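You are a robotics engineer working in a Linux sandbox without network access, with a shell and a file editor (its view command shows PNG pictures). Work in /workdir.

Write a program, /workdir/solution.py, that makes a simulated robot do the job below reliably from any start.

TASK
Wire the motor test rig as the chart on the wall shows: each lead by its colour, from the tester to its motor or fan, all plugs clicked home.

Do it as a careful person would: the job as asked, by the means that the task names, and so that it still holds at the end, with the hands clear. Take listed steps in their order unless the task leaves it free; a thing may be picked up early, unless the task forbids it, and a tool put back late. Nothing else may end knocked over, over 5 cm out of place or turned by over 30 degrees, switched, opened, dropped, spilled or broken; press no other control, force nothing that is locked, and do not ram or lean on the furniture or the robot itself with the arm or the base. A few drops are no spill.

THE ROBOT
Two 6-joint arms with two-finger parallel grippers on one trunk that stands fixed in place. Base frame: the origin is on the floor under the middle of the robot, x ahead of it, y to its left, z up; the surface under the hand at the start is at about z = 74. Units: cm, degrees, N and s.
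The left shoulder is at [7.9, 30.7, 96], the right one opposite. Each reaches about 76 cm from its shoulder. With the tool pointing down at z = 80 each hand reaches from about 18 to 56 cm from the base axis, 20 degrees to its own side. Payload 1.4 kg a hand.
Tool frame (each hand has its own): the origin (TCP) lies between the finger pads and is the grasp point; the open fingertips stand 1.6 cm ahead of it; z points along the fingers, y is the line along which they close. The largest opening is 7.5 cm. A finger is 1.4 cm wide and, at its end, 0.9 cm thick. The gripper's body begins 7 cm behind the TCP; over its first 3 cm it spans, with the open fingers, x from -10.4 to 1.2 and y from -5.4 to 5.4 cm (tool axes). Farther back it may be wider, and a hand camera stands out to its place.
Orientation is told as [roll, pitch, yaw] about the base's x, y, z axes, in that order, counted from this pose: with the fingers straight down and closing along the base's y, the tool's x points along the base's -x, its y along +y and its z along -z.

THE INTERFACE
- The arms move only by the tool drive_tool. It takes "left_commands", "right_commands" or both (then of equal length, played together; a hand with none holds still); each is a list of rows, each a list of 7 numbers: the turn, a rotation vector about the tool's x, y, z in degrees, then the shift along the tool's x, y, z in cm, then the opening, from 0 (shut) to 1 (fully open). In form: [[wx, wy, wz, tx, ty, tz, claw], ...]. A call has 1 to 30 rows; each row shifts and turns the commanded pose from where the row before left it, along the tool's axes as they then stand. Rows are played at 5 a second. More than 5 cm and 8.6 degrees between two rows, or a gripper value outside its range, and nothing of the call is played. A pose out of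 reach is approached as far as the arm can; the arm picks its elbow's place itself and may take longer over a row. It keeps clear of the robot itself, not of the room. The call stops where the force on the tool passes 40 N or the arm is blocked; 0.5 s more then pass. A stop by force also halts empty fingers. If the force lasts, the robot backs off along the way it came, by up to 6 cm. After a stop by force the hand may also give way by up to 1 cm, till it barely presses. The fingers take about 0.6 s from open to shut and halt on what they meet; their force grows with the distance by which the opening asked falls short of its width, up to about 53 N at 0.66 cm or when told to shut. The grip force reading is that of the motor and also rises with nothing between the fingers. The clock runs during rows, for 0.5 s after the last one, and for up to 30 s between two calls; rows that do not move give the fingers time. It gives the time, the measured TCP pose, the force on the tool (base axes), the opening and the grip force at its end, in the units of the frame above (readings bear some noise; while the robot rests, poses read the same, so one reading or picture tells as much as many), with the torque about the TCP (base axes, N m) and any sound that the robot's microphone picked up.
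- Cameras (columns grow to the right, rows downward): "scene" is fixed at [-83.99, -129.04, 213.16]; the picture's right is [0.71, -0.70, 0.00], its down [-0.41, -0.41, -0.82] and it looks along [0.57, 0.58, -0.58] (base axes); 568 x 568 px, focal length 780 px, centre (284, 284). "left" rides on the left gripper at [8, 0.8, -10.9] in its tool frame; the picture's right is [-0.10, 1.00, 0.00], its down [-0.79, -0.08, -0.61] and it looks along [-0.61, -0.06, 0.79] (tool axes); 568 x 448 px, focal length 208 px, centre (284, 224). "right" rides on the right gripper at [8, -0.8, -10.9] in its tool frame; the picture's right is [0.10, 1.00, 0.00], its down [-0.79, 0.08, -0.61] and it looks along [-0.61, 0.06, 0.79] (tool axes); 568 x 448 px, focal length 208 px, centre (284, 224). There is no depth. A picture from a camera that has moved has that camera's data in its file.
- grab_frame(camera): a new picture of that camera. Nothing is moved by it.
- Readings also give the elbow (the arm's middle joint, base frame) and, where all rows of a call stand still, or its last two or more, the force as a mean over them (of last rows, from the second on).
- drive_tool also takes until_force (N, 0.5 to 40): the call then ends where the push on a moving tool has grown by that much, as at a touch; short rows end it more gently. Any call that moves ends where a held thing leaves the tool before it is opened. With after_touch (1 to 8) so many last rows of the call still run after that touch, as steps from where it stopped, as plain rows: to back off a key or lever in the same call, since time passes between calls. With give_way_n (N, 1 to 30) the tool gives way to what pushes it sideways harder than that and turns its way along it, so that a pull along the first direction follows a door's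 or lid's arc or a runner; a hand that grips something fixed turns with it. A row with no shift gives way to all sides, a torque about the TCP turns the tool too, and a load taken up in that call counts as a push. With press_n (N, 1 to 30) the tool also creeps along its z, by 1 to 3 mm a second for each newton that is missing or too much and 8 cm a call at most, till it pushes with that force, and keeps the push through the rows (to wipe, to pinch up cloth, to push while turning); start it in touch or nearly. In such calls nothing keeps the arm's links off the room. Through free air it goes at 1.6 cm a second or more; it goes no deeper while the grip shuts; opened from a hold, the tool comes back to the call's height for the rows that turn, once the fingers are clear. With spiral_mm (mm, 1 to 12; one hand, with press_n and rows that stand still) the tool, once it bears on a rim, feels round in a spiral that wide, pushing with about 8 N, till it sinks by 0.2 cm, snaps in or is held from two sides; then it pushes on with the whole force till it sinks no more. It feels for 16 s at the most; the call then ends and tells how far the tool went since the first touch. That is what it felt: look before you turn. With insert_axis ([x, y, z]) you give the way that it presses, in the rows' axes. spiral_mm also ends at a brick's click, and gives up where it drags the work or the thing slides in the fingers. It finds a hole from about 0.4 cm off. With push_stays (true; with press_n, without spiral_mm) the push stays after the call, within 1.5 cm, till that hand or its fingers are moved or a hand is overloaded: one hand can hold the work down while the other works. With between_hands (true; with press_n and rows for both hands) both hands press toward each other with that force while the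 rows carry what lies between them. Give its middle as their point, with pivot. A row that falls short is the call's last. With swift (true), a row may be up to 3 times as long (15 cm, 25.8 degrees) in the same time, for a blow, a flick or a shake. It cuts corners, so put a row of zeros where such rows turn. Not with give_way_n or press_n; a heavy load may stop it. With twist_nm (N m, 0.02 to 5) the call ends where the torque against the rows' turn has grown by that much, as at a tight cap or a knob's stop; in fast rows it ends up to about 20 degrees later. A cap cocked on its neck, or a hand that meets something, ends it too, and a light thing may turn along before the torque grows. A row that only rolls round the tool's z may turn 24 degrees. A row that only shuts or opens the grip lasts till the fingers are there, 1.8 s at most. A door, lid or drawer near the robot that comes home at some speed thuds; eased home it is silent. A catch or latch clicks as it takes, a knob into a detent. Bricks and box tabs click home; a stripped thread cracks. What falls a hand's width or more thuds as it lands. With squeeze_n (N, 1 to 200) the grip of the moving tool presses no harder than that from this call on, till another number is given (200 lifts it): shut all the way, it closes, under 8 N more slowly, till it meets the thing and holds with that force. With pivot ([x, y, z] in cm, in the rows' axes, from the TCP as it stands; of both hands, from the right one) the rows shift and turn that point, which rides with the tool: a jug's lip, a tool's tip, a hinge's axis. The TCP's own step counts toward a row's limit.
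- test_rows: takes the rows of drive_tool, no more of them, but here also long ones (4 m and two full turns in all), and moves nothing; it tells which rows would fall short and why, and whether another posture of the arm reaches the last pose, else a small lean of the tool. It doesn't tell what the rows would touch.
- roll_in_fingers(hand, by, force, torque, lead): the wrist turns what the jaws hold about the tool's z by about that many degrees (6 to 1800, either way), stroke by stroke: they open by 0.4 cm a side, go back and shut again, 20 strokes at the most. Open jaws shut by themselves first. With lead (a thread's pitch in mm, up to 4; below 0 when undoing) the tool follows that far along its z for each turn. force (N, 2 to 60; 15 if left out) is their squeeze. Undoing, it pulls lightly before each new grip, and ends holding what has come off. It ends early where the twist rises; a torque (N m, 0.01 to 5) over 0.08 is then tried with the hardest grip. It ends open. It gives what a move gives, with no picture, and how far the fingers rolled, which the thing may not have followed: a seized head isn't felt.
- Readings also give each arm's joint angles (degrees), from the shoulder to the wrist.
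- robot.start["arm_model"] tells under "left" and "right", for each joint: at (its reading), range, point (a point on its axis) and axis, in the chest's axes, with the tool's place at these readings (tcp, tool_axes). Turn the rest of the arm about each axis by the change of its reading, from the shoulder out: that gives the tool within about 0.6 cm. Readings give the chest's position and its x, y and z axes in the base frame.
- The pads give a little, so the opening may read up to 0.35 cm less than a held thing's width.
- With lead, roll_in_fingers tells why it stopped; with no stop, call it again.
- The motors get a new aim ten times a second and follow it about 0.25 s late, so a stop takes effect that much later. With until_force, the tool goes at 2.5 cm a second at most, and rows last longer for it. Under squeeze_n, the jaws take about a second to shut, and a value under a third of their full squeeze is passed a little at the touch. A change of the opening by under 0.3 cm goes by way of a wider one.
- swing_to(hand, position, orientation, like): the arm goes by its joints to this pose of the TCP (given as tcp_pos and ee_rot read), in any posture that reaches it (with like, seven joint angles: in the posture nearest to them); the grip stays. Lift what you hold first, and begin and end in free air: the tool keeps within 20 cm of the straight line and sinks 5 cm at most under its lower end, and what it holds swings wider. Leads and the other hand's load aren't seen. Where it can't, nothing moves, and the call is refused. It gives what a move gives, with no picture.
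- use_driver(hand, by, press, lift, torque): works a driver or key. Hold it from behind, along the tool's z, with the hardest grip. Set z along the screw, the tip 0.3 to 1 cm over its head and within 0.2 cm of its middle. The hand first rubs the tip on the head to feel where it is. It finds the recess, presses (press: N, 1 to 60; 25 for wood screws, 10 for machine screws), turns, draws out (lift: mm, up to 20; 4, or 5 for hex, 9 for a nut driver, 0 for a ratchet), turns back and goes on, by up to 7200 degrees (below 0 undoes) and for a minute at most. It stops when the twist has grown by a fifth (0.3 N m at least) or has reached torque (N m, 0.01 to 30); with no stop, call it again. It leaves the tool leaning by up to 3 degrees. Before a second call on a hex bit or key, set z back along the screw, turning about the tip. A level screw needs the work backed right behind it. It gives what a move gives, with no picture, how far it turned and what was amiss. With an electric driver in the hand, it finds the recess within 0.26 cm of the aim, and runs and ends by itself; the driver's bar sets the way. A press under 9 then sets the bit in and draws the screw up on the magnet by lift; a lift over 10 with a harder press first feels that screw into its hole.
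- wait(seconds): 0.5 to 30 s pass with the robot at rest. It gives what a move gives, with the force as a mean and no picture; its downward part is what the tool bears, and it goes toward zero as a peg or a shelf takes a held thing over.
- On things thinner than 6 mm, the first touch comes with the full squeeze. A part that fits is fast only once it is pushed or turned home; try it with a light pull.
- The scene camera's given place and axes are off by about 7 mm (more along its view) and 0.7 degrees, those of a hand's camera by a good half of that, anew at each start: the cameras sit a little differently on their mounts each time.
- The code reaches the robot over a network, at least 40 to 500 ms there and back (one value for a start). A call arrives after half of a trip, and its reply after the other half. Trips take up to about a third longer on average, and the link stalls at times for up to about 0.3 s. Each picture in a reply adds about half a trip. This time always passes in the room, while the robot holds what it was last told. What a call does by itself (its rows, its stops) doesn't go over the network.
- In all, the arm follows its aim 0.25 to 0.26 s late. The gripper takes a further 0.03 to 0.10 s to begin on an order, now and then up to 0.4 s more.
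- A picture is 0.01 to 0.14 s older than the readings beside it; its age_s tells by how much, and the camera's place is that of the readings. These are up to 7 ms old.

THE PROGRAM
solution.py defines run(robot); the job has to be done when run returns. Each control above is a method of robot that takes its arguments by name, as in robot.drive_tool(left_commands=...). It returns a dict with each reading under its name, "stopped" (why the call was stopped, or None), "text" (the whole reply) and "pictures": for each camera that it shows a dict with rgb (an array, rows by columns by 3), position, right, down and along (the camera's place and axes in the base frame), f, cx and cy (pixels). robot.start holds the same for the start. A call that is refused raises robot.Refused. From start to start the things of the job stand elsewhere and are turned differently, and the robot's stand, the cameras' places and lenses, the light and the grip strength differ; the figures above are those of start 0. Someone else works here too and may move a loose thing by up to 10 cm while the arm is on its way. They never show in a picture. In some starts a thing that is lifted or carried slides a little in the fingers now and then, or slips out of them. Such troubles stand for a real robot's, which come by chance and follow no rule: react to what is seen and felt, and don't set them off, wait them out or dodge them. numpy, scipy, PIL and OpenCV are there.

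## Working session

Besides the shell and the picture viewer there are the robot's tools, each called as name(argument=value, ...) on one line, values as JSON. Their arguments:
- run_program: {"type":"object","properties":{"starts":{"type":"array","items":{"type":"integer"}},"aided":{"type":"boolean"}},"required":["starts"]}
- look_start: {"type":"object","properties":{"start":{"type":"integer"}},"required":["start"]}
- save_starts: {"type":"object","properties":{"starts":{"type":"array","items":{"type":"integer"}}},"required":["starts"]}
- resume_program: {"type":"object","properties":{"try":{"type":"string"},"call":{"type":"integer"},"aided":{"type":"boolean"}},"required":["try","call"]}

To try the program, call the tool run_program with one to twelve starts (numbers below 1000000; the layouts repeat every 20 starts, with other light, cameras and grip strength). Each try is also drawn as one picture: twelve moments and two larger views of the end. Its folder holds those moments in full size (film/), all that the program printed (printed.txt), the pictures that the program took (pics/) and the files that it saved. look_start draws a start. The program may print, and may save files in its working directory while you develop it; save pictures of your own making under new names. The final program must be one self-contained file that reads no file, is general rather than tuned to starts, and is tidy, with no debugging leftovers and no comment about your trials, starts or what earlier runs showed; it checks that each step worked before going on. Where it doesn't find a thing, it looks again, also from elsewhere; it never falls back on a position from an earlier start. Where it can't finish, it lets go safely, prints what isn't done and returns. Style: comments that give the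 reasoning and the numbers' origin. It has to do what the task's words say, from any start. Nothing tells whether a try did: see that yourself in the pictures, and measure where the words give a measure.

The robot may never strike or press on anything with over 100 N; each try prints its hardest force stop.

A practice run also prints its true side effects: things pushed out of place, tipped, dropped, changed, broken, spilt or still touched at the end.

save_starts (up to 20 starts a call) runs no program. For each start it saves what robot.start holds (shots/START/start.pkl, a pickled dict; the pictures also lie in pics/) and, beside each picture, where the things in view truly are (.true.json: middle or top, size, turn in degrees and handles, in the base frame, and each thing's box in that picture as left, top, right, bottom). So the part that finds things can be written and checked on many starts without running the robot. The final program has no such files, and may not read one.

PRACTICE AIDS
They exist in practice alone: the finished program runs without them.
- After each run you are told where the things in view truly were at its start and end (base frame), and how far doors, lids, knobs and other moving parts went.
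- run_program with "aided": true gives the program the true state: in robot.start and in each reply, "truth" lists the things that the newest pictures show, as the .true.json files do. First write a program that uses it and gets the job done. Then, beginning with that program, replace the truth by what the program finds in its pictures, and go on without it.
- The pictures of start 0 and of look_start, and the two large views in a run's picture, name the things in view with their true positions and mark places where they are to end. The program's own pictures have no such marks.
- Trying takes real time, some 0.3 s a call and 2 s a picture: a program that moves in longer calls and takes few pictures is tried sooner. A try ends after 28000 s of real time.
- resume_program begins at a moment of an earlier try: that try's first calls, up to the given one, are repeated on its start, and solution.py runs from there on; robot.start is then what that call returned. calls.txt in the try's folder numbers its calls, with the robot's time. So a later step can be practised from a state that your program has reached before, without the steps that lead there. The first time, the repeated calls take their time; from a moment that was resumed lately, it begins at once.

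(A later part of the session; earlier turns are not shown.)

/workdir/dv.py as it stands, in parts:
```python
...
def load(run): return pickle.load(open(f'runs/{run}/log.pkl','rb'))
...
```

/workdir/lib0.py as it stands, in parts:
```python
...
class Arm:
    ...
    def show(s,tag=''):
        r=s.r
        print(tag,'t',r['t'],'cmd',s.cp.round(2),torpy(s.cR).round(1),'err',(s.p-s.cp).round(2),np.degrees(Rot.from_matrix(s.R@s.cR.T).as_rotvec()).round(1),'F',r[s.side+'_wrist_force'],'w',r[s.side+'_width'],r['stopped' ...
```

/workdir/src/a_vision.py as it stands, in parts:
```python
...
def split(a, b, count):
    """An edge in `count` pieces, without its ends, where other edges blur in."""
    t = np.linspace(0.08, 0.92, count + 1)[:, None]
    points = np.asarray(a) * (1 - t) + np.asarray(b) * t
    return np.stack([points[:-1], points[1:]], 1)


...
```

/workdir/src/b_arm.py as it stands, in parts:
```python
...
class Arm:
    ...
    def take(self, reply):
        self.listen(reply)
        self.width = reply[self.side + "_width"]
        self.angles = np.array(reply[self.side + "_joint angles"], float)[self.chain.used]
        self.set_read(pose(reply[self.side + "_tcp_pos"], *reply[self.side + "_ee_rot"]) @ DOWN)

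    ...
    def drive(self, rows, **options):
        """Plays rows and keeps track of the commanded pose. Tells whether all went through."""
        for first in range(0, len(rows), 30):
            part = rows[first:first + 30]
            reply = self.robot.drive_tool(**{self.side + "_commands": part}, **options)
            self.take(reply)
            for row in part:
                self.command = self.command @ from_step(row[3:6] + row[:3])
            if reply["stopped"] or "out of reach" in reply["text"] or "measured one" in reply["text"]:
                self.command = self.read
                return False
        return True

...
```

View /workdir/runs/013_start2/film.png

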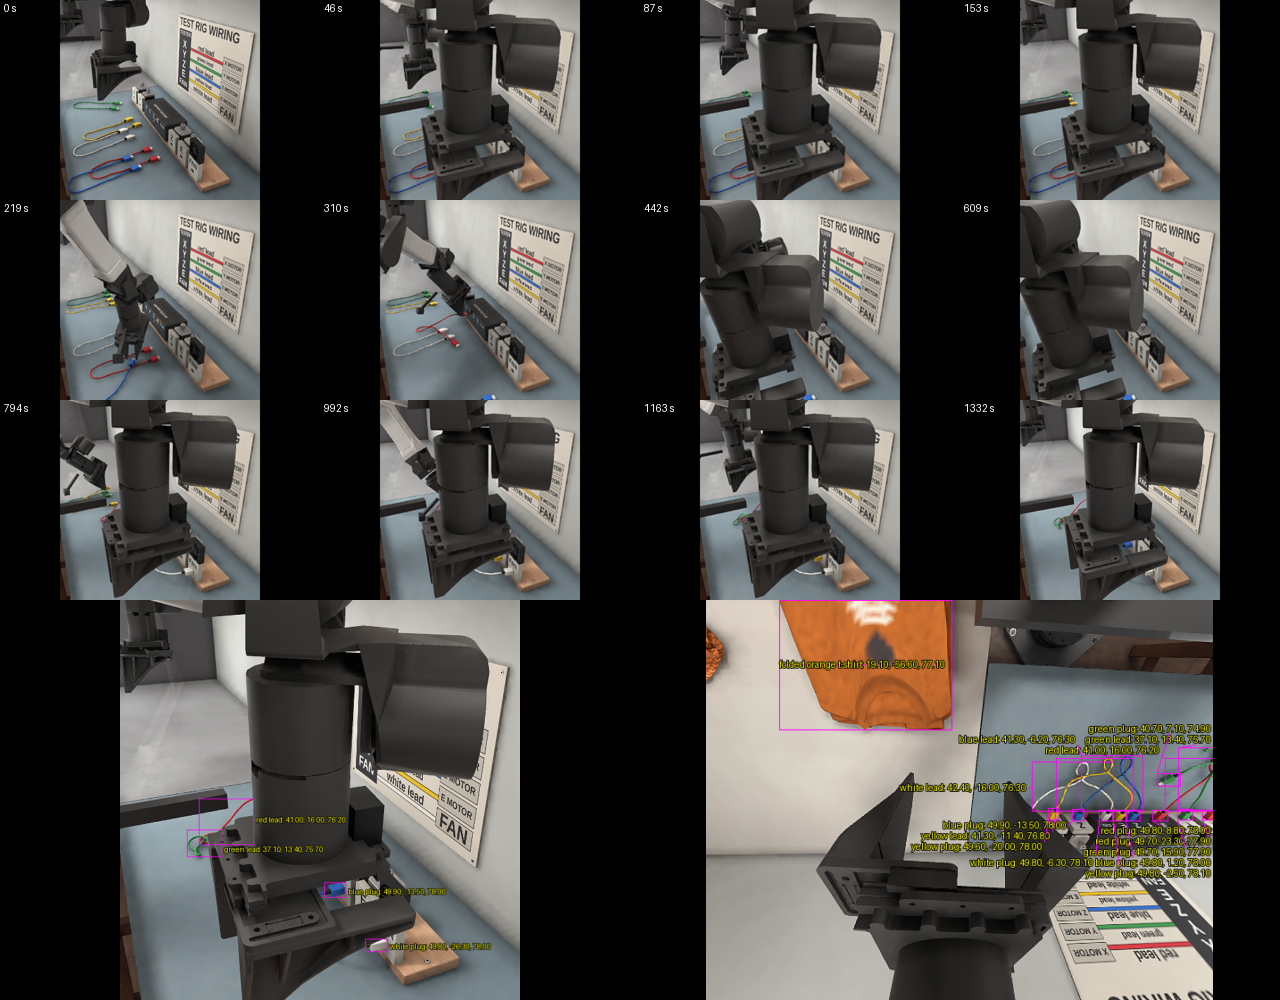

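```bash
cd /workdir && f=runs/013_start2/printed.txt; awk '/^#166/,/#211 survey/' $f | cut -c1-230; echo; awk '/^#528/,/#560 survey/' $f | cut -c1-230; echo; awk '/^#633/,/^#679/' $f | cut -c1-230
```

```text
#166 t258 plug_in <right red [ -5.69 -15.57  -3.68] [-1.8 -2.   9.5] s0.61 lean 50.0 back 1.8 turn 0> ('tester', 'X')
   #168 look r ok tool [ -7.35 -16.03   3.34] [  0.1 -49.4   9.4] corr [ 0.21 -0.22 -0.35] [-0.2  0.6  0.4]
   #168 follow red [ -5.79 -15.44  -3.5 ] [ 1.4 -0.7  9.3] s0.69 share 0.88 rel [-1.63 -0.33  6.84] TRUE [45.1, -14.2, 74.6] yaw 7 tilt 90
   #170 follow red [ -5.75 -15.4   -3.5 ] [ 1.6 -1.4 11.1] s0.72 share 0.72 rel [-1.8  -0.23  2.62] TRUE [45.1, -14.2, 74.6] yaw 7 tilt 90
   #172 follow red [ -5.81 -15.46  -3.44] [ 1.2 -0.4  8.9] s0.60 share 0.67 rel [-1.74  0.05  0.88] TRUE [45.1, -14.2, 74.6] yaw 7 tilt 90
  #174 pick -> held [-0.07  0.    0.13] [0.  0.3 0. ] width 1.46
  #175 arc -> top 23 end [-4.1   7.41  2.  ] [0. 0. 0.]
   #177 look r ok tool [-5.85  7.11  2.44] [ -1.2 -50.2   0.6] corr [-0.12 -0.05 -0.53] [-0.6 -0.  -0. ]
  #177 check_hold -> held [-0.06  0.01  0.11] [-0.2  0.2  0.7] plug [-4.11  7.1   1.53] [-0.9 -0.   0.3] TRUE [46.7, 8.3, 79.5] yaw -3 tilt 90
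  #179 check_hold -> held [-0.06 -0.    0.13] [-0.2 -0.2  0.8] plug [-3.24  7.56 -0.01] [-0.1 -0.6  0.4] TRUE [47.6, 8.8, 78.0] yaw -3 tilt 90
  #181 check_hold -> held [-0.06  0.02  0.09] [-0.2 -0.4  0.3] plug [-2.51  7.44 -0.01] [ 0.3 -0.7 -0.6] TRUE [48.3, 8.7, 78.0] yaw -4 tilt 90
   #183  the right tool went since the first touch: [0.5, -0.15, 0.44] | stopped in row 8 (right hand): it sank and bears again, or is held from two sides; the commanded pose is now the measured one
  #183 press -> False tip [ 0.66  7.29 -0.04]
  #185 check_hold -> held [-0.07  0.02  0.1 ] [-0.1 -0.5  0.4] plug [-1.3   7.4   0.18] [-0.1  6.7  1.4] TRUE [49.5, 8.6, 78.2] yaw -2 tilt 83
  #187 check_hold -> held [-0.08  0.03  0.13] [ 0.2 -0.2  0.9] plug [-4.19  6.55 -0.42] [-2.4  2.2  1.2] TRUE [46.6, 7.7, 77.6] yaw -2 tilt 88
  #189 check_hold -> held [-0.06  0.03  0.1 ] [-0.6 -0.5  0.7] plug [-2.83  7.77  0.03] [-0.6 -0.8  0.1] TRUE [47.9, 9.0, 78.1] yaw -3 tilt 91
   #191  the right tool went since the first touch: [0.21, 0.0, 0.3]
  #191 press -> False tip [ 0.71  7.22 -0.64]
red lead: the plug didn't click home
  #193 arc -> top 13 end [-7.2  7.8 -3.2] [-0.5  7.   0. ]
  #211 survey -> 5 views r(-6,7,22 s0.5) r(-7,-4,-44 s0.5) g(-8,40,16 s0.4) g(-9,35,10 s0.4) b(-9,-31,-8 s0.7) b(-9,-36,-16 s0.6) y(-9,31,14 s0.5) y(-8,26,9 s0.4) w(-11,4,12 s0.7) w(-10,-1,11 s0.4)

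#528 t780 plug_in <left yellow [-9.3  30.47 -3.15] [-2.2 -1.4 11.9] s0.53 lean 50.0 back 1.8 turn 0> ('tester', 'E')
   #530 follow yellow [-9.35 30.45 -3.33] [-0.8  0.1 12.8] s0.74 share 0.87 rel [-1.29  0.19  7.71] TRUE [41.8, 31.8, 74.6] yaw 11 tilt 90
   #532 follow yellow [-9.21 30.48 -3.4 ] [-0.4 -1.2 13.3] s0.74 share 0.75 rel [-1.75  0.11  2.77] TRUE [41.8, 31.8, 74.6] yaw 11 tilt 90
   #534 follow yellow [-9.11 30.47 -3.39] [-0.5 -1.1 13.8] s0.74 share 0.49 rel [-1.9   0.08  0.94] TRUE [41.8, 31.8, 74.6] yaw 11 tilt 90
  #536 pick -> held [0.11 0.   0.09] [ 0.  -0.2  0. ] width 1.46
  #537 arc -> top 23 end [-4.1 -3.7  2. ] [0. 0. 0.]
   #540 look l ok tool [-5.88 -2.83  2.06] [  3.1 -50.3  -2. ] corr [-0.38  0.26 -0.43] [ 1.1  0.4 -0.2]
  #540 check_hold -> held [ 0.12 -0.02  0.1 ] [ 0.5 -0.6  0. ] plug [-3.95 -2.8   1.15] [ 2.4 -0.9  0.4] TRUE [47.2, -1.6, 79.1] yaw -1 tilt 91
  #542 check_hold -> held [ 0.12 -0.01  0.11] [ 0.5 -0.9 -0. ] plug [-3.18 -3.8  -0.01] [ 0.5 -0.4 -0.3] TRUE [48.0, -2.6, 78.0] yaw -1 tilt 90
  #544 check_hold -> held [ 0.12 -0.01  0.11] [ 0.3 -0.7 -0. ] plug [-2.48 -3.72  0.13] [-0.4 -0.  -0. ] TRUE [48.7, -2.5, 78.1] yaw -1 tilt 90
   #546  the left tool went since the first touch: [0.41, 0.16, 0.69]
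  #546 press -> False tip [ 0.52 -3.4  -0.38]
   #548 look l ok tool [-3.65 -3.67  1.08] [  3.6 -39.9  -5.2] corr [-0.36 -0.18 -0.29] [ 0.1  0.3 -0.1]
  #548 check_hold -> held [ 0.11 -0.02 -0.1 ] [ 0.6 -0.5 -0.3] plug [-1.97 -3.7  -0.36] [ 3.3  9.5 -2.7] TRUE [49.1, -2.5, 77.7] yaw -5 tilt 74
  #550 check_hold -> held [0.13 0.   0.08] [0.2 0.2 0.1] plug [-1.97 -3.83 -0.06] [ 0.1 -1.6  0.2] TRUE [49.1, -2.6, 77.8] yaw -1 tilt 86
  #552 check_hold -> held [ 0.13 -0.    0.01] [ 0.4  0.7 -0. ] plug [-1.92 -3.82  0.19] [-0.5 -1.3  0.7] TRUE [49.1, -2.6, 78.1] yaw -1 tilt 86
   #554  the left tool went since the first touch: [0.67, 0.14, 0.13] | heard: snap | stopped in row 8 (left hand): it sank and bears again, or is held from two sides; the commanded pose is now the measured one
  #554 press -> True tip [ 0.55 -3.71 -0.13]
   #558 look l ok tool [-19.33  29.8   12.69] [-0.7  4.2 -2. ] corr [ 0.71 -0.14  0.34] [ 0.  -1.1  1.5]
  #560 survey -> 2 views y(-11,20,68 SIDE s0.5)

#633 t949 plug_in <left green [-10.61  28.47  -3.26] [-2.6  0.2 71. ] s0.65 lean 50.0 back 1.8 turn 0> ('tester', 'Y')
   #635 look l NOT LOCATED tool [-10.98  26.95   4.04] [ -0.6 -50.1  71.5] corr [ 0.04  0.05 -0.15] [-0.2  0.6 -0.1]
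   #635 follow green [-10.33  29.15  -3.88] [-0.9 -1.2 68. ] s0.68 share 0.92 rel [-2.28 -0.22  7.92] TRUE [40.4, 29.7, 74.6] yaw 69 tilt 90
   #637 look l NOT LOCATED tool [-11.01  27.53  -1.31] [  0.3 -50.2  67.8] corr [0.04 0.02 0.  ] [-0.   0.2 -0. ]
   #637 follow green [-10.38  29.2   -3.62] [-0.7 -0.7 69.1] s0.67 share 0.86 rel [-1.78 -0.01  2.31] TRUE [40.4, 29.7, 74.6] yaw 69 tilt 90
   #639 look l NOT LOCATED tool [-10.98  27.51  -2.64] [ -0.1 -49.9  69.1] corr [0.02 0.05 0.02] [0.  0.1 0. ]
   #639 follow green [-10.46  29.26  -3.57] [ 0.2 -0.3 70.3] s0.48 share 0.98 rel [-1.82 -0.1   0.93] TRUE [40.4, 29.7, 74.6] yaw 69 tilt 90
  #641 pick -> held [0.02 0.   0.1 ] [ 0.  -0.1  0. ] width 1.48
  #642 arc -> top 26 end [-4.1  3.7  2. ] [0. 0. 0.]
  #645 check_hold -> held [-0.   -0.03  0.  ] [-0.  -0.4 -0.1] plug [-3.89  4.    1.57] [ 0.9 -0.8 -0.5] TRUE [46.4, 5.2, 79.7] yaw -2 tilt 96
  #647 check_hold -> held [-0.   -0.03 -0.01] [-0.  -0.4 -0. ] plug [-3.14  3.66  0.07] [ 0.3 -0.4 -0.3] TRUE [47.2, 4.9, 78.2] yaw -2 tilt 95
  #649 check_hold -> held [-0.01 -0.04  0.01] [ 0.1 -0.3 -0.2] plug [-2.55  3.68 -0.1 ] [0.1 0.3 0. ] TRUE [47.7, 4.9, 78.1] yaw -1 tilt 95
   #651  the left tool went since the first touch: [0.24, -0.06, 0.08]
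  #651 press -> False tip [1.49 3.84 0.01]
   #653 look l NOT LOCATED tool [-2.83  3.4   1.32] [ -0.2 -49.2   0.7] corr [-0.03 -0.02 -0.  ] [0.1 0.  0. ]
  #653 check_hold -> held [-0.   -0.02 -0.  ] [0.1 0.2 0.4] plug [-1.05  3.4   0.26] [-0.  1.  1.] TRUE [49.1, 4.9, 77.9] yaw -1 tilt 93
  #655 check_hold -> held [-0.01 -0.04  0.05] [-0.  -0.9 -0.1] plug [-1.23  2.71  1.62] [-3.  -6.2  0.7] TRUE [49.0, 3.9, 79.6] yaw -1 tilt 96
  #657 check_hold -> held [-0.01 -0.04  0.05] [-0.2 -1.  -0.3] plug [-2.04  3.5   0.51] [-0.7 -1.5  0.6] TRUE [48.2, 4.7, 78.5] yaw -1 tilt 91
   #659  the left tool went since the first touch: [0.22, 0.01, 0.12]
  #659 press -> False tip [1.51 4.   0.06]
green lead: the plug didn't click home
  #661 arc -> top 19 end [-12.    3.9  -3.2] [ 2.4 -0.6  0. ]
  #668 survey -> 1 views g(-10,4,-49 s0.4)
  #668 plan -> (('green', None), {('green', 'red'), ('yellow', 'white'), ('blue', 'white'), ('yellow', 'blue')})
#669 t1031 plug_in <left green [-10.37   4.38  -3.92] [  0.7  10.  -48.6] s0.43 lean 50.0 back 1.8 turn 0> ('tester', 'Y')
   #671 follow green [-10.7    4.03  -3.41] [  1.9  11.1 -47.1] s0.36 share 0.89 rel [1.1  1.68 7.47] TRUE [40.1, 5.5, 75.0] yaw -45 tilt 69
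green lead: the plug isn't where it was
  #673 survey -> 1 views g(-10,4,-49 s0.4)
  #673 plan -> (('green', None), {('green', 'red'), ('yellow', 'white'), ('blue', 'white'), ('yellow', 'blue')})
#674 t1041 plug_in <left green [-10.29   4.38  -4.07] [  0.6   8.8 -49. ] s0.44 lean 50.0 back 1.8 turn 0> ('tester', 'Y')
   #676 follow green [-10.85   4.04  -3.48] [ -0.7  11.8 -53.8] s0.40 share 0.83 rel [1.12 1.83 7.31] TRUE [40.1, 5.5, 75.0] yaw -45 tilt 69
green lead: the plug isn't where it was
  #678 survey -> 1 views g(-10,4,-49 s0.4)
  #678 plan -> (('green', None), {('green', 'red'), ('yellow', 'white'), ('blue', 'white'), ('yellow', 'blue')})
#679 t1050 shift <left green [-10.25   4.37  -4.12] [  0.8   8.3 -49.5] s0.42 lean 0 back -0.4 turn 0> 3.7
```

```bash
cd /workdir && for s in 1 4; do echo START $s; grep -E "^#|lead:|plan|press ->|heard: (pop|thud)" runs/013_start$s/printed.txt | sed -E 's/, \{.*//; s/, set.*//; s/ +/ /g; s/\[ /[/g' | cut -c1-140; done
```

```text
START 1
 #14 plan -> (('blue', -34)
#16 t24 shift <right blue [-5.21 -18.24 -3.52] [-1. -1.7 5. ] s0.47 lean 40 back 0.9 turn 0> -36.6
#35 t50 shift <right blue [-7.02 -17.55 -3.61] [-2.5 -1.5 40. ] s0.54 lean 20 back 0.5 turn 0> -31.4
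 #59 plan -> (('white', -3)
#60 t93 shift <right white [-12.72 1.72 -2.91] [-2.4 -0.1 35.3] s0.47 lean 20 back 0.5 turn 0> -5.6
 #84 plan -> (('red', 6)
#85 t138 shift <right red [-15.2 -9.98 -3.44] [-2.4 -1. 34.3] s0.42 lean 40 back 0.9 turn 0> 8.6
#104 t169 shift <right red [-11.15 -11.09 -3.29] [91.3 -2.3 -51. ] s0.51 lean 20 back 0.5 turn 0> 3.4
red lead: the plug isn't where it was
 #114 plan -> (('red', 6)
#115 t190 shift <right red [-10.91 -11.12 -3.57] [2.4 -0.2 -49.3] s0.43 lean 40 back 0.9 turn 0> 3.4
 #139 plan -> (('white', None)
#140 t233 plug_in <right white [-5.47 -6.47 -3.12] [-0.1 0.3 -5. ] s0.45 lean 50.0 back 1.8 turn 0> ('load', 'FAN')
 #157 press -> True tip [0.35 -28.04 -0.46]
#162 t265 shift <right white [-9.2 -10.62 -2.83] [86.2 -1.4 60.6] s0.56 lean 20 back 0.5 turn 0> -7.41
white lead: the fingers didn't close on the plug alone
 #181 plan -> (('white', None)
#182 t299 shift <right white [-9.33 -10.93 -2.93] [88.3 -1.3 67.1] s0.32 lean 40 back 0.9 turn 0> -7.41
white lead: the plug isn't where it was
 #192 plan -> (('white', None)
#193 t323 tug <right white [-10.79 -15.26 -3.45] [0. 0. 56.5] s0.00 lean 30 back 0.7 turn 0> [-3.86 -5.84 -0. ]
#203 t341 shift <right white [-12.7 -17.24 -2.67] [87.5 -1.7 80.1] s0.51 lean 20 back 0.5 turn 0> -7.41
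white lead: the fingers didn't close on the plug alone
 #222 plan -> (('white', None)
#223 t372 shift <right white [-12.38 -17.13 -3.14] [86.5 0.9 78.1] s0.23 lean 40 back 0.9 turn 0> -7.41
#241 t402 plug_in <right white [-7.97 -8.14 -3.22] [-3.6 -1.9 41.3] s0.33 lean 50.0 back 1.8 turn 0> ('tester', 'FAN')
 #260 press -> True tip [0.88 -7.54 -0.15]
 #270 plan -> (('blue', None)
#271 t444 plug_in <right blue [-8.79 -31.4 -3.55] [-0.1 -2. -2.1] s0.58 lean 50.0 back 1.8 turn 0> ('load', 'Z')
 #290 press -> True tip [1.09 -14.91 -0.01]
#295 t477 plug_in <right blue [-9. -34.79 -3.58] [2.6 -2.5 -55.3] s0.59 lean 50.0 back 1.8 turn 0> ('tester', 'Z')
 #313 press -> True tip [1.04 -0.14 0.1 ]
 #320 plan -> (('yellow', None)
#321 t518 plug_in <left yellow [-6.27 18.18 -3.19] [-0.2 -0.9 4.9] s0.54 lean 50.0 back 1.8 turn 0> ('tester', 'E')
 #338 press -> True tip [0.98 -3.79 -0.13]
#343 t550 shift <left yellow [-6.65 12.44 -3.37] [87.2 2. 34.7] s0.41 lean 20 back -0.1 turn 0> 2.4373713962046004
#371 t591 tug <right yellow [-10.47 -2.08 -3.45] [0. 0. 4.4] s0.00 lean 30 back 0.7 turn 0> [-6.98 -0.54 -0. ]
 #376 heard: pop
#378 t611 inspect
 #394 plan -> (('yellow', None)
#395 t645 shift <right yellow [-7.29 -5.8 -3.75] [85.9 4.4 6.1] s0.21 lean 20 back 0.5 turn 0> -3.7
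#414 t674 tug <right yellow [-14.83 0.86 -3.45] [0. 0. 2.5] s0.00 lean 10 back 0.3 turn 0> [-6.99 -0.31 -0. ]
#424 t689 plug_in <right yellow [-13.57 -0.54 -3.45] [2. 3.2 -18.6] s0.46 lean 50.0 back 1.8 turn 0> ('load', 'E')
 #441 press -> True tip [0.88 -21.37 -0.56]
#446 t721 shift <right yellow [-11.1 1.54 -3.19] [-2.6 5.6 145.7] s0.38 lean 0 back 0.2 turn 0> -3.7000000000000006
#468 t755 tug <right yellow [-19.32 -5.98 -3.45] [0. 0. -35.1] s0.00 lean 30 back 0.7 turn 0> [5.73 -4.03 -0. ]
#488 t793 shift <right yellow [-12.44 -4.55 -3.67] [91.7 1.9 57.8] s0.29 lean 20 back 0.5 turn 0> -3.7
yellow lead: the plug isn't where it was
 #502 plan -> (('yellow', None)
#503 t821 shift <right yellow [-12.08 -4.84 -3.56] [90.6 1. 69.7] s0.23 lean 40 back 0.9 turn 0> -3.7
yellow lead: the plug isn't where it was
 #518 plan -> (('yellow', None)
#519 t855 plug_in <right yellow [-11.98 -5.05 -3.73] [0.7 3.1 64.1] s0.20 lean 50.0 back 1.8 turn 0> ('tester', 'E')
yellow lead: the plug isn't where it was
 #535 plan -> (('green', 29)
#536 t895 tug <left green [-11.53 0.18 -3.45] [0. 0. -78.8] s0.00 lean 30 back 0.7 turn 0> [1.36 -6.87 -0. ]
#551 t927 tug <right green [-12.79 -12.46 -3.45] [0. 0. 49.9] s0.00 lean 30 back 0.7 turn 0> [-4.51 -5.35 -0. ]
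green lead: the fingers didn't close on the cable alone
 #568 plan -> (('yellow', None)
#569 t964 tug <left yellow [-16.75 -10.93 -3.45] [0. 0. -44.2] s0.00 lean 30 back 0.7 turn 0> [5.02 -4.88 -0. ]
#579 t983 tug <left yellow [-17.75 -13.29 -3.45] [0. 0. -53.2] s0.00 lean 30 back 0.7 turn 0> [4.19 -5.61 -0. ]
#590 t1007 shift <right yellow [-15.02 -12.33 -2.99] [97.2 3.6 66.2] s0.59 lean 20 back 0.5 turn 0> -3.700000000000001
#607 t1032 tug <right yellow [-17.14 -14.83 -3.45] [0. 0. -44.8] s0.00 lean 10 back 0.3 turn 0> [4.97 -4.93 -0. ]
#617 t1050 tug <right yellow [-17. -18.51 -3.45] [0. 0. -58.6] s0.00 lean 30 back 0.7 turn 0> [3.65 -5.97 -0. ]
#627 t1067 tug <right yellow [-13.92 -24.3 -3.45] [0. 0. -38.1] s0.00 lean 30 back 0.7 turn 0> [5.51 -4.32 -0. ]
#637 t1082 tug <right yellow [-13.69 -27.69 -3.45] [0. 0. -28.9] s0.00 lean 30 back 0.7 turn 0> [6.13 -3.38 -0. ]
#647 t1097 shift <right yellow [-17.73 -27.65 -2.73] [85.2 1.5 124.8] s0.29 lean -18 back -0.2 turn 0> -17.6525082373707
#669 t1127 tug <right yellow [-15.32 -26.14 -3.45] [0. 0. -51.1] s0.00 lean 30 back 0.7 turn 0> [4.39 -5.45 -0. ]
#679 t1148 plug_in <right yellow [-12.51 -25.58 -3.47] [-5. 3.3 92.8] s0.38 lean 50.0 back 1.8 turn 0> ('tester', 'E')
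 #699 press -> True tip [0.52 -3.83 -0.16]
 #707 plan -> (('red', None)
#709 t1196 plug_in <left red [-6.96 5.57 -3.77] [1.7 -1.2 20.4] s0.48 lean 50.0 back 1.8 turn 0> ('load', 'X')
 #726 press -> True tip [1.04 22.23 -0.14]
#731 t1224 plug_in <left red [-6.54 4.38 -3.74] [1.9 -1.4 -44.5] s0.67 lean 50.0 back 1.8 turn 0> ('tester', 'X')
 #748 press -> True tip [0.8 7.34 -0.12]
 #753 plan -> (('green', None)
#754 t1256 shift <right green [-6.55 -17.19 -3.71] [0.5 2.8 -108.8] s0.23 lean 40 back 0.9 turn 180> -7.1902217196084415
#783 t1307 shift <right green [-16.87 -6.31 -2.8 ] [75.1 -1.2 -92.6] s0.57 lean 40 back 0.9 turn 180> 3.691390274413724
#804 t1344 shift <right green [-10.28 0.48 -3.22] [98.9 -1. -112. ] s0.33 lean 20 back 0.5 turn 180> 3.7
#823 t1381 shift <right green [-8.65 -0.01 -3.59] [3.4 3.5 -125.9] s0.32 lean 20 back -0.1 turn 180> 3.7
#842 t1415 shift <right green [-13.76 -14.94 -3.25] [91.2 3.6 -67.7] s0.35 lean 20 back -0.1 turn 0> -4.937351028070456
green lead: the plug isn't where it was
 #848 plan -> (('green', None)
#849 t1431 shift <right green [-11.31 0.86 -3.4 ] [1.8 2.8 -107. ] s0.39 lean 20 back 0.5 turn 180> 3.7
#870 t1468 shift <right green [-11.05 0.9 -3.49] [2.9 3.3 -103.1] s0.35 lean 20 back 0.5 turn 180> 3.7
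#889 t1504 tug <right green [-9.86 -3.47 -3.45] [0. 0. 74.5] s0.00 lean 30 back 0.7 turn 0> [-1.87 -6.75 -0. ]
green lead: the fingers didn't close on the cable alone
 #899 plan -> (('green', None)
#900 t1526 shift <right green [-14.12 -15.18 -3.01] [93.2 -0.7 -55.8] s0.48 lean 40 back 0.9 turn 0> -5.183972896011589
#921 t1560 shift <right green [-8.68 -0.68 -3.59] [2.9 3.4 -127.7] s0.34 lean 40 back 0.9 turn 180> 3.7
#944 t1596 shift <right green [-15.55 -11.09 -2.58] [104.1 1.6 66.2] s0.49 lean 20 back 0.5 turn 0> -1.0887440086571054
green lead: the fingers didn't close on the plug alone
 #959 plan -> (('green', None)
#960 t1620 shift <right green [-15.43 -11.93 -2.92] [86. 0.8 25.9] s0.24 lean 40 back 0.9 turn 0> -1.9333777111804924
#986 t1668 tug <left green [-16.07 -3.4 -3.45] [0. 0. -52.9] s0.00 lean 30 back 0.7 turn 0> [4.22 -5.59 -0. ]
green lead: the fingers didn't close on the cable alone
 #996 plan -> (('green', None)
#997 t1690 shift <left green [-16.68 -0.86 -3.36] [2.3 3.5 -156.2] s0.42 lean 20 back -0.1 turn 180> 3.7
#1025 t1743 shift <right green [-8.76 0.01 -3.58] [2.6 2.2 -171.8] s0.46 lean 20 back 0.5 turn 180> 3.7
#1056 t1802 tug <left green [-11.8 -3.89 -3.45] [0. 0. -80.4] s0.00 lean 30 back 0.7 turn 0> [1.17 -6.9 -0. ]
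green lead: the fingers didn't close on the cable alone
 #1074 plan -> (('green', None)
#1076 t1853 tug <right green [-13.21 -4.13 -3.45] [0. 0. 88.9] s0.00 lean 30 back 0.7 turn 0> [-0.14 -7. -0. ]
#1097 t1890 shift <left green [-13.32 -2.09 -3.28] [-7. -0.2 -134.2] s0.58 lean 20 back 1.1 turn 180> 3.7000000000000006
green lead: the fingers didn't close on the plug alone
 #1108 plan -> (('green', None)
#1109 t1913 shift <left green [-16.91 -4.3 -3.39] [1.1 1.1 158.7] s0.31 lean 40 back 1.5 turn 180> 3.7
 #1120 heard: thud
#1141 t1966 shift <right green [-9.46 -1.36 -3.66] [2.2 2. -155.9] s0.53 lean 20 back 0.5 turn 180> 3.7000000000000006
#1171 t2025 shift <right green [-11.07 1.6 -3.47] [2.9 -0.6 -98. ] s0.71 lean 20 back -0.1 turn 180> 3.7
#1199 t2069 plug_in <left green [-11.54 1.42 -3.32] [1.8 0.4 -88.7] s0.69 lean 50.0 back 1.8 turn 0> ('tester', 'Y')
 #1220 press -> True tip [0.9 3.67 -0.04]
#1236 t2124 tug <right green [-8.41 -4.21 -3.45] [0. 0. -1.2] s0.00 lean 10 back 0.3 turn 0> [-7. 0.15 0. ]
 #1241 heard: thud
#1257 t2160 tug <left green [-11.58 -3.27 -3.45] [0. 0. -4.5] s0.00 lean 10 back 0.3 turn 0> [-6.98 0.54 0. ]
 #1275 plan -> (None
#1275 t2189 inspect
START 4
 #14 plan -> (('blue', -34)
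#16 t27 shift <right blue [-12.78 -22.35 -3.42] [-3. -1.4 3.6] s0.63 lean 40 back 0.3 turn 0> -36.6
#35 t53 shift <right blue [-12.45 -19.49 -3.53] [-5.6 0.1 45.9] s0.62 lean 20 back 0.5 turn 0> -31.4
 #60 plan -> (('green', 38)
#61 t93 shift <left green [-5.54 29.33 -3.72] [-1.5 -0.6 10.5] s0.42 lean 40 back 0.9 turn 0> 40.6
#80 t119 shift <left green [-6.35 26.07 -3.27] [-1.4 -1.7 -20.7] s0.60 lean 20 back 0.5 turn 0> 35.4
 #110 plan -> (('red', 21)
#112 t171 shift <right red [-5.41 -11.69 -3.66] [-0.6 -0.8 19.8] s0.72 lean 40 back 0.9 turn 0> 23.6
#132 t206 shift <left red [-13.62 10.58 -3.61] [-0.4 0.8 15.7] s0.52 lean 20 back 0.5 turn 0> 23.6
#151 t230 shift <left red [-10.51 -3.33 -3.33] [0.2 -1.3 -53.7] s0.63 lean 20 back 0.5 turn 0> 23.6
 #180 plan -> (('white', None)
#181 t280 plug_in <right white [-5.56 3.85 -3.43] [0.9 -1.5 -26.6] s0.57 lean 50.0 back 1.8 turn 0> ('tester', 'FAN')
 #198 press -> True tip [0.67 -7.47 -0. ]
#203 t309 plug_in <right white [-6.97 -1.26 -3.42] [-2.2 -1.3 72.7] s0.73 lean 50.0 back 1.8 turn 0> ('load', 'FAN')
 #221 press -> True tip [0.7 -27.92 -0.51]
 #235 plan -> (('blue', None)
#236 t368 plug_in <right blue [-8.61 -31.08 -3.43] [-0.8 -0.8 -7. ] s0.60 lean 50.0 back 1.8 turn 0> ('load', 'Z')
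 #253 press -> True tip [0.88 -14.84 -0.06]
#258 t400 plug_in <right blue [-9.13 -33.67 -3.44] [1.4 -1.6 -51.2] s0.68 lean 50.0 back 1.8 turn 0> ('tester', 'Z')
 #278 press -> False tip [0.12 0.04 -0.91]
 #286 press -> False tip [0.06 0.22 0.14]
blue lead: the plug didn't click home
 #302 plan -> (('blue', None)
#304 t499 plug_in <right blue [-7.88 1.47 -3.45] [-2.3 2.9 59.6] s0.73 lean 50.0 back 1.8 turn 0> ('tester', 'Z')
 #321 press -> False tip [0.5 -1.57 -3.12]
 #329 press -> False tip [1.22 0.23 -0.66]
blue lead: the plug didn't click home
 #343 plan -> (('blue', None)
#344 t591 plug_in <left blue [-7.89 0.5 -3.3 ] [-1.9 0.1 39.8] s0.72 lean 50.0 back 1.8 turn 0> ('tester', 'Z')
 #365 press -> True tip [0.74 -0.05 -0. ]
 #373 plan -> (('yellow', None)
#374 t628 plug_in <left yellow [-4.63 13.66 -3.55] [2.3 -2. -28.6] s0.48 lean 50.0 back 1.8 turn 0> ('tester', 'E')
 #393 press -> True tip [0.89 -3.77 0.01]
#399 t664 plug_in <right yellow [-9.54 5.68 -3.44] [-2.1 3.3 78.6] s0.64 lean 50.0 back 1.8 turn 0> ('load', 'E')
 #417 press -> True tip [1.02 -21.39 -0.64]
 #428 plan -> (('red', None)
#429 t707 tug <left red [-11.86 25.67 -3.45] [0. 0. -29.] s0.00 lean 10 back 0.3 turn 0> [-6.12 3.39 0. ]
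#445 t731 tug <left red [-18.68 30.39 -3.45] [0. 0. -33.2] s0.00 lean -10 back -0.1 turn 0> [-4.19 2.73 0. ]
#457 t750 shift <left red [-15.45 29.33 -3.23] [0.6 -0.4 -30.7] s0.63 lean 40 back 0.9 turn 0> 22.24
red lead: the hand didn't get down to the plug
 #473 plan -> (('red', None)
#474 t776 shift <left red [-15.9 29.36 -3.58] [0.9 -0.6 -32.3] s0.68 lean 20 back 0.5 turn 0> 22.24
red lead: the hand didn't get down to the plug
 #488 plan -> (('red', None)
#489 t798 shift <left red [-14.17 31.73 -4.02] [1.2 2.1 -6.4] s0.45 lean 40 back 0.9 turn 0> 22.24
red lead: the hand didn't get down to the plug
 #505 plan -> (('red', None)
#506 t824 shift <left red [-15.62 29.32 -3.46] [0.9 0.2 -30.1] s0.66 lean 0 back 0.2 turn 0> 22.24
red lead: the fingers rest on something
 #521 plan -> (('red', None)
#522 t845 shift <left red [-14.18 31.69 -3.82] [1.4 2.2 -3.1] s0.47 lean 20 back -0.1 turn 0> 22.24
red lead: the hand didn't get down to the plug
 #542 plan -> (('green', None)
#543 t874 plug_in <left green [-8.34 40.47 -3.72] [-0.3 0.2 12.2] s0.45 lean 50.0 back 1.8 turn 0> ('load', 'Y')
 #560 press -> True tip [0.8 14.74 -0.22]
#565 t910 plug_in <left green [-9.49 27.41 -3.23] [-2.3 1. 75.9] s0.69 lean 50.0 back 1.8 turn 0> ('tester', 'Y')
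 #583 press -> True tip [1.12 3.7 -0.1 ]
 #595 plan -> (('red', None)
#596 t955 shift <left red [-15.54 29.36 -3.57] [0.9 0. -30.8] s0.67 lean -18 back -0.2 turn 0> 22.24
red lead: the fingers didn't close on the plug alone
 #613 plan -> (('red', None)
#614 t978 tug <left red [-20.41 31.95 -3.45] [0. 0. -12.] s0.00 lean -10 back -0.1 turn 0> [-2.93 0.62 0. ]
#626 t995 shift <left red [-17.34 32.66 -3.84] [-0.5 2.2 -0.5] s0.44 lean 20 back 0.5 turn 0> 22.65674290219262
red lead: the hand didn't get down to the plug
 #638 plan -> (('red', None)
#639 t1011 shift <left red [-18.12 30.15 -3.41] [0.4 -0.4 -30.6] s0.62 lean 20 back 0.5 turn 0> 22.24
red lead: the hand didn't get down to the plug
 #651 plan -> (('red', None)
#652 t1029 shift <left red [-17.35 32.72 -3.91] [-0.5 2.6 0.5] s0.41 lean 0 back -0.4 turn 0> 22.717418466935584
red lead: the fingers rest on something
 #667 plan -> (('red', None)
#668 t1047 shift <left red [-18.11 30.12 -3.5 ] [-0. -0.5 -30.4] s0.63 lean 0 back 0.8 turn 0> 22.24
red lead: the fingers rest on something
 #683 plan -> (('red', None)
#684 t1066 shift <left red [-17.39 32.83 -3.98] [-0.8 1.7 -0. ] s0.41 lean -18 back -0.2 turn 0> 22.832354183809677
red lead: the fingers rest on something
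 #705 plan -> (('red', None)
#706 t1092 shift <left red [-18.15 30.09 -3.5 ] [-0.1 -0.7 -31.2] s0.62 lean -18 back 0.4 turn 0> 22.24
#728 t1119 plug_in <left red [-13.24 22.2 -3.67] [0.3 -1.9 -2.2] s0.67 lean 50.0 back 1.8 turn 0> ('tester', 'X')
 #745 press -> True tip [0.64 7.37 -0.06]
#750 t1151 shift <left red [-16.22 20.16 -3.54] [-2.1 3.9 101.9] s0.58 lean 20 back 0.5 turn 180> 22.24
 #767 plan -> (None
#767 t1186 inspect
```

```bash
cd /workdir && cat ld.py | head -40; ls runs/013_start2/ | head -80 | tr '\n' ' '; python3 - <<'E'
import cv2,glob,numpy as np
fs=sorted(glob.glob('runs/013_start2/map_*.png'))
ims=[]
for f in fs[:28]:
    im=cv2.resize(cv2.imread(f),None,fx=.42,fy=.42,interpolation=cv2.INTER_AREA); cv2.putText(im,f[-7:-4],(2,12),0,.45,(255,255,0),1); ims.append(cv2.copyMakeBorder(im,1,1,1,1,0,value=(128,128,128)))
while len(ims)%4: ims.append(ims[0]*0)
cv2.imwrite('view/a.png',np.vstack([np.hstack(ims[i:i+4]) for i in range(0,len(ims),4)]))
E
```

```text
exec(open('src/a_vision.py').read()); exec(open('src/b_arm.py').read()); exec(open('src/c_job.py').read())
from dv import *
import glob,os
np.set_printoptions(suppress=True, linewidth=200, precision=2)
def views(run):
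    L=load(run); out=[]
    for side in ('left','right'):
        pics=sorted(glob.glob(f'runs/{run}/pics/*_{side}.png'))[1:]
        G=[l for l in L if l['name']=='grab_frame' and l['kw']['camera']==side]
        for f,g in zip(pics,G):
            if 'cam' in g: out.append((g['n'],f,g))
    return sorted(out,key=lambda a:a[0])
def mkview(f,g):
    j=json.load(open(f[:-4]+'.json')) if os.path.exists(f[:-4]+'.json') else {}
    v=View(dict(rgb=np.array(Image.open(f).convert('RGB')),f=g.get('f',j.get('f',207.9)),cx=g.get('cx',284),cy=g.get('cy',224)),g['cam']); tool=g['tool']
    for s in (1, -1): v.cover(apply(tool, (np.array(FINGER_HULL) + (0, g['width'] / 2, 0)) * (1, s, 1)))
    v.cover(apply(tool,PALM_HULL)); v.located=g['located']
    return v
calls.txt film film.png log.pkl map_014.png map_033.png map_052.png map_062.png map_079.png map_096.png map_106.png map_116.png map_136.png map_153.png map_165.png map_211.png map_233.png map_250.png map_269.png map_292.png map_315.png map_334.png map_357.png map_376.png map_393.png map_425.png map_447.png map_479.png map_501.png map_527.png map_560.png map_579.png map_606.png map_632.png map_668.png map_673.png map_678.png map_699.png map_716.png map_721.png map_730.png map_738.png map_746.png map_753.png map_764.png map_772.png map_784.png map_805.png map_815.png map_824.png pics printed.txt solution.py 
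```

View /workdir/view/a.png

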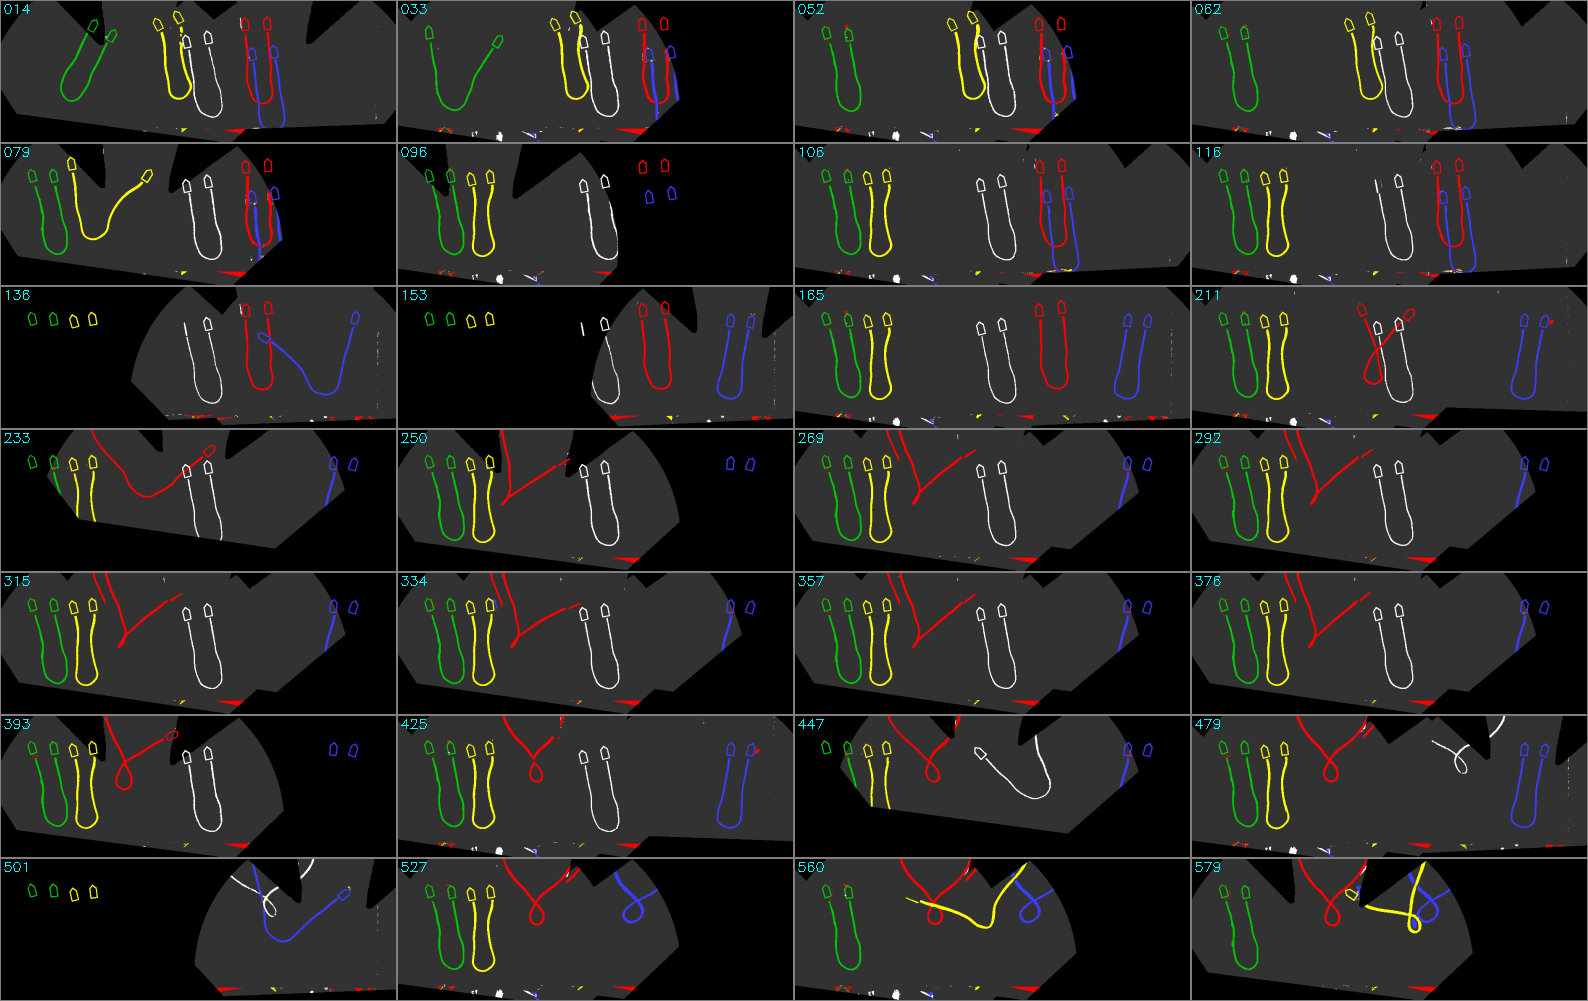

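```bash
cd /workdir && cat > pr.py <<'E'
import sys,re
exec(open('ld.py').read())
for run in sys.argv[1:]:
    L=load(run); lines=open(f'runs/{run}/printed.txt').read().split('\n')
    ch={int(m[1]):l for l in lines if (m:=re.match(r'\s+#(\d+) check_hold',l))}
    last=None
    for i,l in enumerate(L):
        if l['name']=='drive_tool' and 'press_n' in l['kw']:
            side='left' if 'left_commands' in l['kw'] else 'right'
            prev=[p for p in L[:i] if side+'_tcp_pos' in p['r']][-1]['r']; r=l['r']
            n=max(k for k in ch if k<l['n']); c=ch[n]
            m=re.search(r'plug (\[.*?\]) (\[.*?\]) TRUE (.*)',c)
            went=re.search(r'first touch: (\[.*?\])',r['text'])
            print(run[-2:],l['n'],side[0],'SNAP' if 'snap' in str(r.get('heard')) else '----',m and re.sub(' +',' ',m[1]+m[2]),m and m[3],'| d',(np.array(r[side+'_tcp_pos'])-prev[side+'_tcp_pos']).round(1),(np.array(r[side+'_ee_rot'])-prev[side+'_ee_rot']).round(0),'F',np.round(r[side+'_wrist_force']),'F0',np.round(prev[side+'_wrist_force']),'dt %.0f'%(r['t']-prev['t']))
E
python3 pr.py 013_start1 013_start2 013_start4 | sed -E 's/ +/ /g; s/\[ /[/g; s/\. / /g; s/\.\]/]/g'
```

```text
t1 157 r SNAP [-2.43 -28 0.18][-0.1 -0.6 0.1] [49.0, -26.7, 78.1] yaw -0 tilt 89 | d [0.8 -0.1 0 ] [-0 6 1] F [-9 -1 4] F0 [-6 0 5] dt 5
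t1 260 r SNAP [-2.51 -7.4 0.1 ][0.2 0 0.4] [48.4, -6.2, 78.1] yaw 2 tilt 90 | d [1.3 -0.2 0.2] [-2 7 3] F [-1 3 4] F0 [-3 -0 -0] dt 4
t1 290 r SNAP [-2.48 -14.76 0.14][0.5 0.1 0.3] [48.0, -13.5, 78.2] yaw 1 tilt 90 | d [1.4 -0 0.1] [-1 2 1] F [-3 1 3] F0 [-3 -2 0] dt 4
t1 313 r SNAP [-2.59 0.14 0.03][-0 0.2 0.2] [48.2, 1.3, 78.0] yaw 2 tilt 89 | d [1.4 -0.1 0.1] [-2 3 2] F [-3 0 2] F0 [-2 -1 1] dt 5
t1 338 l SNAP [-2.6 -3.77 -0.18][-0.4 -0 0.1] [48.2, -2.5, 77.9] yaw 3 tilt 93 | d [1.3 0 0 ] [2 4 -4] F [-2 0 0] F0 [-2 1 -0] dt 4
t1 441 r SNAP [-2.65 -21.4 -0.03][0.2 -0.3 -0.2] [48.4, -20.1, 78.1] yaw 1 tilt 95 | d [1.1 -0.1 -0.3] [-2 5 2] F [-5 2 6] F0 [-1 -1 -1] dt 4
t1 699 r SNAP [-2.71 -3.6 0.02][0 0.3 -0.4] [48.5, -2.4, 78.1] yaw 4 tilt 92 | d [0.9 -0.2 0.1] [-2 4 4] F [-1 2 2] F0 [-4 -3 2] dt 4
t1 726 l SNAP [-2.46 22.18 0.08][-0.6 -0.6 -0.1] [48.1, 23.5, 78.2] yaw 2 tilt 89 | d [1.4 0.1 0.1] [1 3 -1] F [-4 -0 5] F0 [-2 -0 -0] dt 3
t1 748 l SNAP [-2.55 7.24 0.05][0.1 0.1 0.2] [48.4, 8.5, 78.0] yaw 3 tilt 90 | d [1.1 0.1 0.2] [2 4 -3] F [-2 -0 1] F0 [-0 1 1] dt 5
t1 1220 l SNAP [-2.5 3.62 0.08][-0.2 -0.1 -0.3] [48.4, 4.9, 78.0] yaw 180 tilt 92 | d [1.2 0.1 0.2] [3 3 -3] F [-4 1 2] F0 [-1 1 -0] dt 6
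t2 183 r ---- [-2.51 7.44 -0.01][0.3 -0.7 -0.6] [48.3, 8.7, 78.0] yaw -4 tilt 90 | d [1.4 -0.2 0.5] [-3 9 5] F [-4 -1 1] F0 [-2 -3 -0] dt 6
t2 191 r ---- [-2.83 7.77 0.03][-0.6 -0.8 0.1] [47.9, 9.0, 78.1] yaw -3 tilt 91 | d [1.3 -0.2 0.1] [-3 10 6] F [-12 6 2] F0 [-1 0 -0] dt 18
t2 229 l SNAP [-2.52 22.22 0.03][0 0.1 -0 ] [48.0, 23.5, 78.0] yaw -2 tilt 87 | d [1.5 0.1 0 ] [1 4 -1] F [-6 -1 8] F0 [-0 -1 0] dt 4
t2 411 l SNAP [-2.58 7.39 -0.09][-0.4 -0.2 -1 ] [48.2, 8.6, 78.0] yaw -3 tilt 90 | d [1.7 0.2 0 ] [4 6 -4] F [-1 -3 1] F0 [-1 2 0] dt 4
t2 443 l SNAP [-2.58 -7.47 0.06][-0.5 0.1 0.2] [48.4, -6.2, 78.0] yaw -2 tilt 89 | d [1.5 0.1 0.3] [5 6 -6] F [-0 -4 2] F0 [-2 4 1] dt 4
t2 469 r SNAP [-2.66 -27.91 0.27][-0.2 -0.5 0.3] [48.2, -26.6, 78.3] yaw -2 tilt 93 | d [1.3 0 0 ] [0 5 1] F [-10 -1 8] F0 [-2 -0 2] dt 4
t2 497 r SNAP [-2.46 -14.73 0.09][0.5 0.3 -0.6] [48.4, -13.5, 78.1] yaw -4 tilt 89 | d [1.5 -0 -0.1] [-2 7 3] F [0 2 3] F0 [-0 1 1] dt 5
t2 520 r SNAP [-2.6 -0.01 0 ][0.1 0.3 -0.9] [48.6, 1.2, 78.0] yaw -3 tilt 91 | d [1.1 -0.1 0.2] [-3 6 4] F [-1 2 3] F0 [-1 -2 1] dt 4
t2 546 l ---- [-2.48 -3.72 0.13][-0.4 -0 -0 ] [48.7, -2.5, 78.1] yaw -1 tilt 90 | d [1.4 0.4 0.2] [8 11 -11] F [-18 4 2] F0 [-3 3 2] dt 18
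t2 554 l SNAP [-1.92 -3.82 0.19][-0.5 -1.3 0.7] [49.1, -2.6, 78.1] yaw -1 tilt 86 | d [0.7 0.2 -0.1] [4 4 -6] F [-1 -3 2] F0 [-5 1 -2] dt 3
t2 599 r SNAP [-2.52 -21.13 0.16][0.3 -0.2 -0 ] [48.3, -19.9, 78.2] yaw -4 tilt 91 | d [1.1 -0.2 -0 ] [-0 8 1] F [-1 1 2] F0 [-2 -1 0] dt 8
t2 628 l SNAP [-2.53 14.69 0.02][0.2 -0.2 -0.1] [48.4, 15.9, 78.2] yaw -2 tilt 97 | d [1.6 0.1 -0.5] [3 8 -4] F [0 -3 2] F0 [-2 0 2] dt 4
t2 651 l ---- [-2.55 3.68 -0.1 ][0.1 0.3 0 ] [47.7, 4.9, 78.1] yaw -1 tilt 95 | d [2 0.2 0.1] [4 2 -3] F [-9 -2 -3] F0 [-1 1 1] dt 18
t2 659 l ---- [-2.04 3.5 0.51][-0.7 -1.5 0.6] [48.2, 4.7, 78.5] yaw -1 tilt 91 | d [2 0.3 0.3] [8 2 -7] F [-18 -2 9] F0 [-2 2 1] dt 18
t4 198 r SNAP [-2.54 -7.28 0.07][0.2 -0.1 -0.5] [48.6, -6.1, 78.0] yaw -2 tilt 90 | d [1 -0.1 0.2] [-3 5 4] F [-1 2 2] F0 [-3 -2 3] dt 4
t4 221 r SNAP [-2.44 -27.87 0.13][0.3 -0.5 1 ] [48.6, -26.6, 78.1] yaw -2 tilt 91 | d [1.1 -0.1 -0.3] [1 5 -1] F [-8 -0 8] F0 [-1 -0 1] dt 12
t4 253 r SNAP [-2.64 -14.62 0.03][-0.2 -0.3 -0.4] [48.3, -13.4, 78.0] yaw -2 tilt 89 | d [1.3 -0 0.1] [-1 5 1] F [-4 1 3] F0 [-1 -0 1] dt 4
t4 278 r ---- [-2.59 0.13 0.06][0.4 0.3 0.4] [48.6, 1.4, 78.0] yaw -1 tilt 89 | d [0.7 -0.1 -0.4] [-4 9 6] F [-10 -4 -2] F0 [-2 -2 1] dt 18
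t4 286 r ---- [-2.19 0.38 0.29][1 -1.5 -0 ] [49.1, 1.6, 78.2] yaw -1 tilt 91 | d [0.6 0.1 0.4] [-7 8 6] F [-8 1 0] F0 [-6 -1 3] dt 17
t4 321 r ---- [-0.97 0.92 2.66][2.6 -6.1 -1.7] [50.3, 2.6, 82.3] yaw -4 tilt 102 | d [3.3 -0.5 0.7] [-4 9 6] F [-13 -0 1] F0 [-1 -1 2] dt 20
t4 329 r ---- [-2.48 -0.09 -0.03][0.3 -0.5 -0.7] [48.2, 1.1, 78.8] yaw -2 tilt 134 | d [1.7 -0.1 -0.2] [-4 7 6] F [-10 -1 -2] F0 [-1 -1 -0] dt 18
t4 365 l SNAP [-2.64 0.08 0 ][-0.3 0.1 0.1] [48.4, 1.4, 77.9] yaw 2 tilt 89 | d [1.1 0.2 0.2] [4 6 -5] F [-1 -2 1] F0 [-3 2 -0] dt 4
t4 393 l SNAP [-2.54 -3.83 -0.02][-0.2 0 0.2] [48.3, -2.5, 77.8] yaw 1 tilt 90 | d [1.4 0 0.4] [4 5 -5] F [-1 -2 2] F0 [-1 1 1] dt 4
t4 417 r SNAP [-2.67 -21.26 -0.08][-0 0.2 0.4] [48.1, -20.0, 78.0] yaw -1 tilt 97 | d [1.5 -0.1 -0.1] [-1 11 0] F [-5 2 5] F0 [-2 -1 1] dt 5
t4 560 l SNAP [-2.5 14.67 0.12][-0.7 -0.3 0.2] [48.5, 15.9, 78.1] yaw 0 tilt 91 | d [1.3 -0 0.1] [2 6 -3] F [-1 -1 2] F0 [-2 0 0] dt 4
t4 583 l SNAP [-2.72 3.71 -0.04][0.3 0.1 0.1] [47.9, 4.9, 78.0] yaw 1 tilt 90 | d [1.6 0 0.1] [3 5 -4] F [-3 -2 2] F0 [-2 3 2] dt 4
t4 745 l SNAP [-2.59 7.34 0.08][-0.4 -0.2 -0.2] [48.5, 8.6, 78.0] yaw 1 tilt 90 | d [1.1 0.2 0.2] [3 5 -4] F [-1 -2 0] F0 [-3 2 2] dt 3
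```

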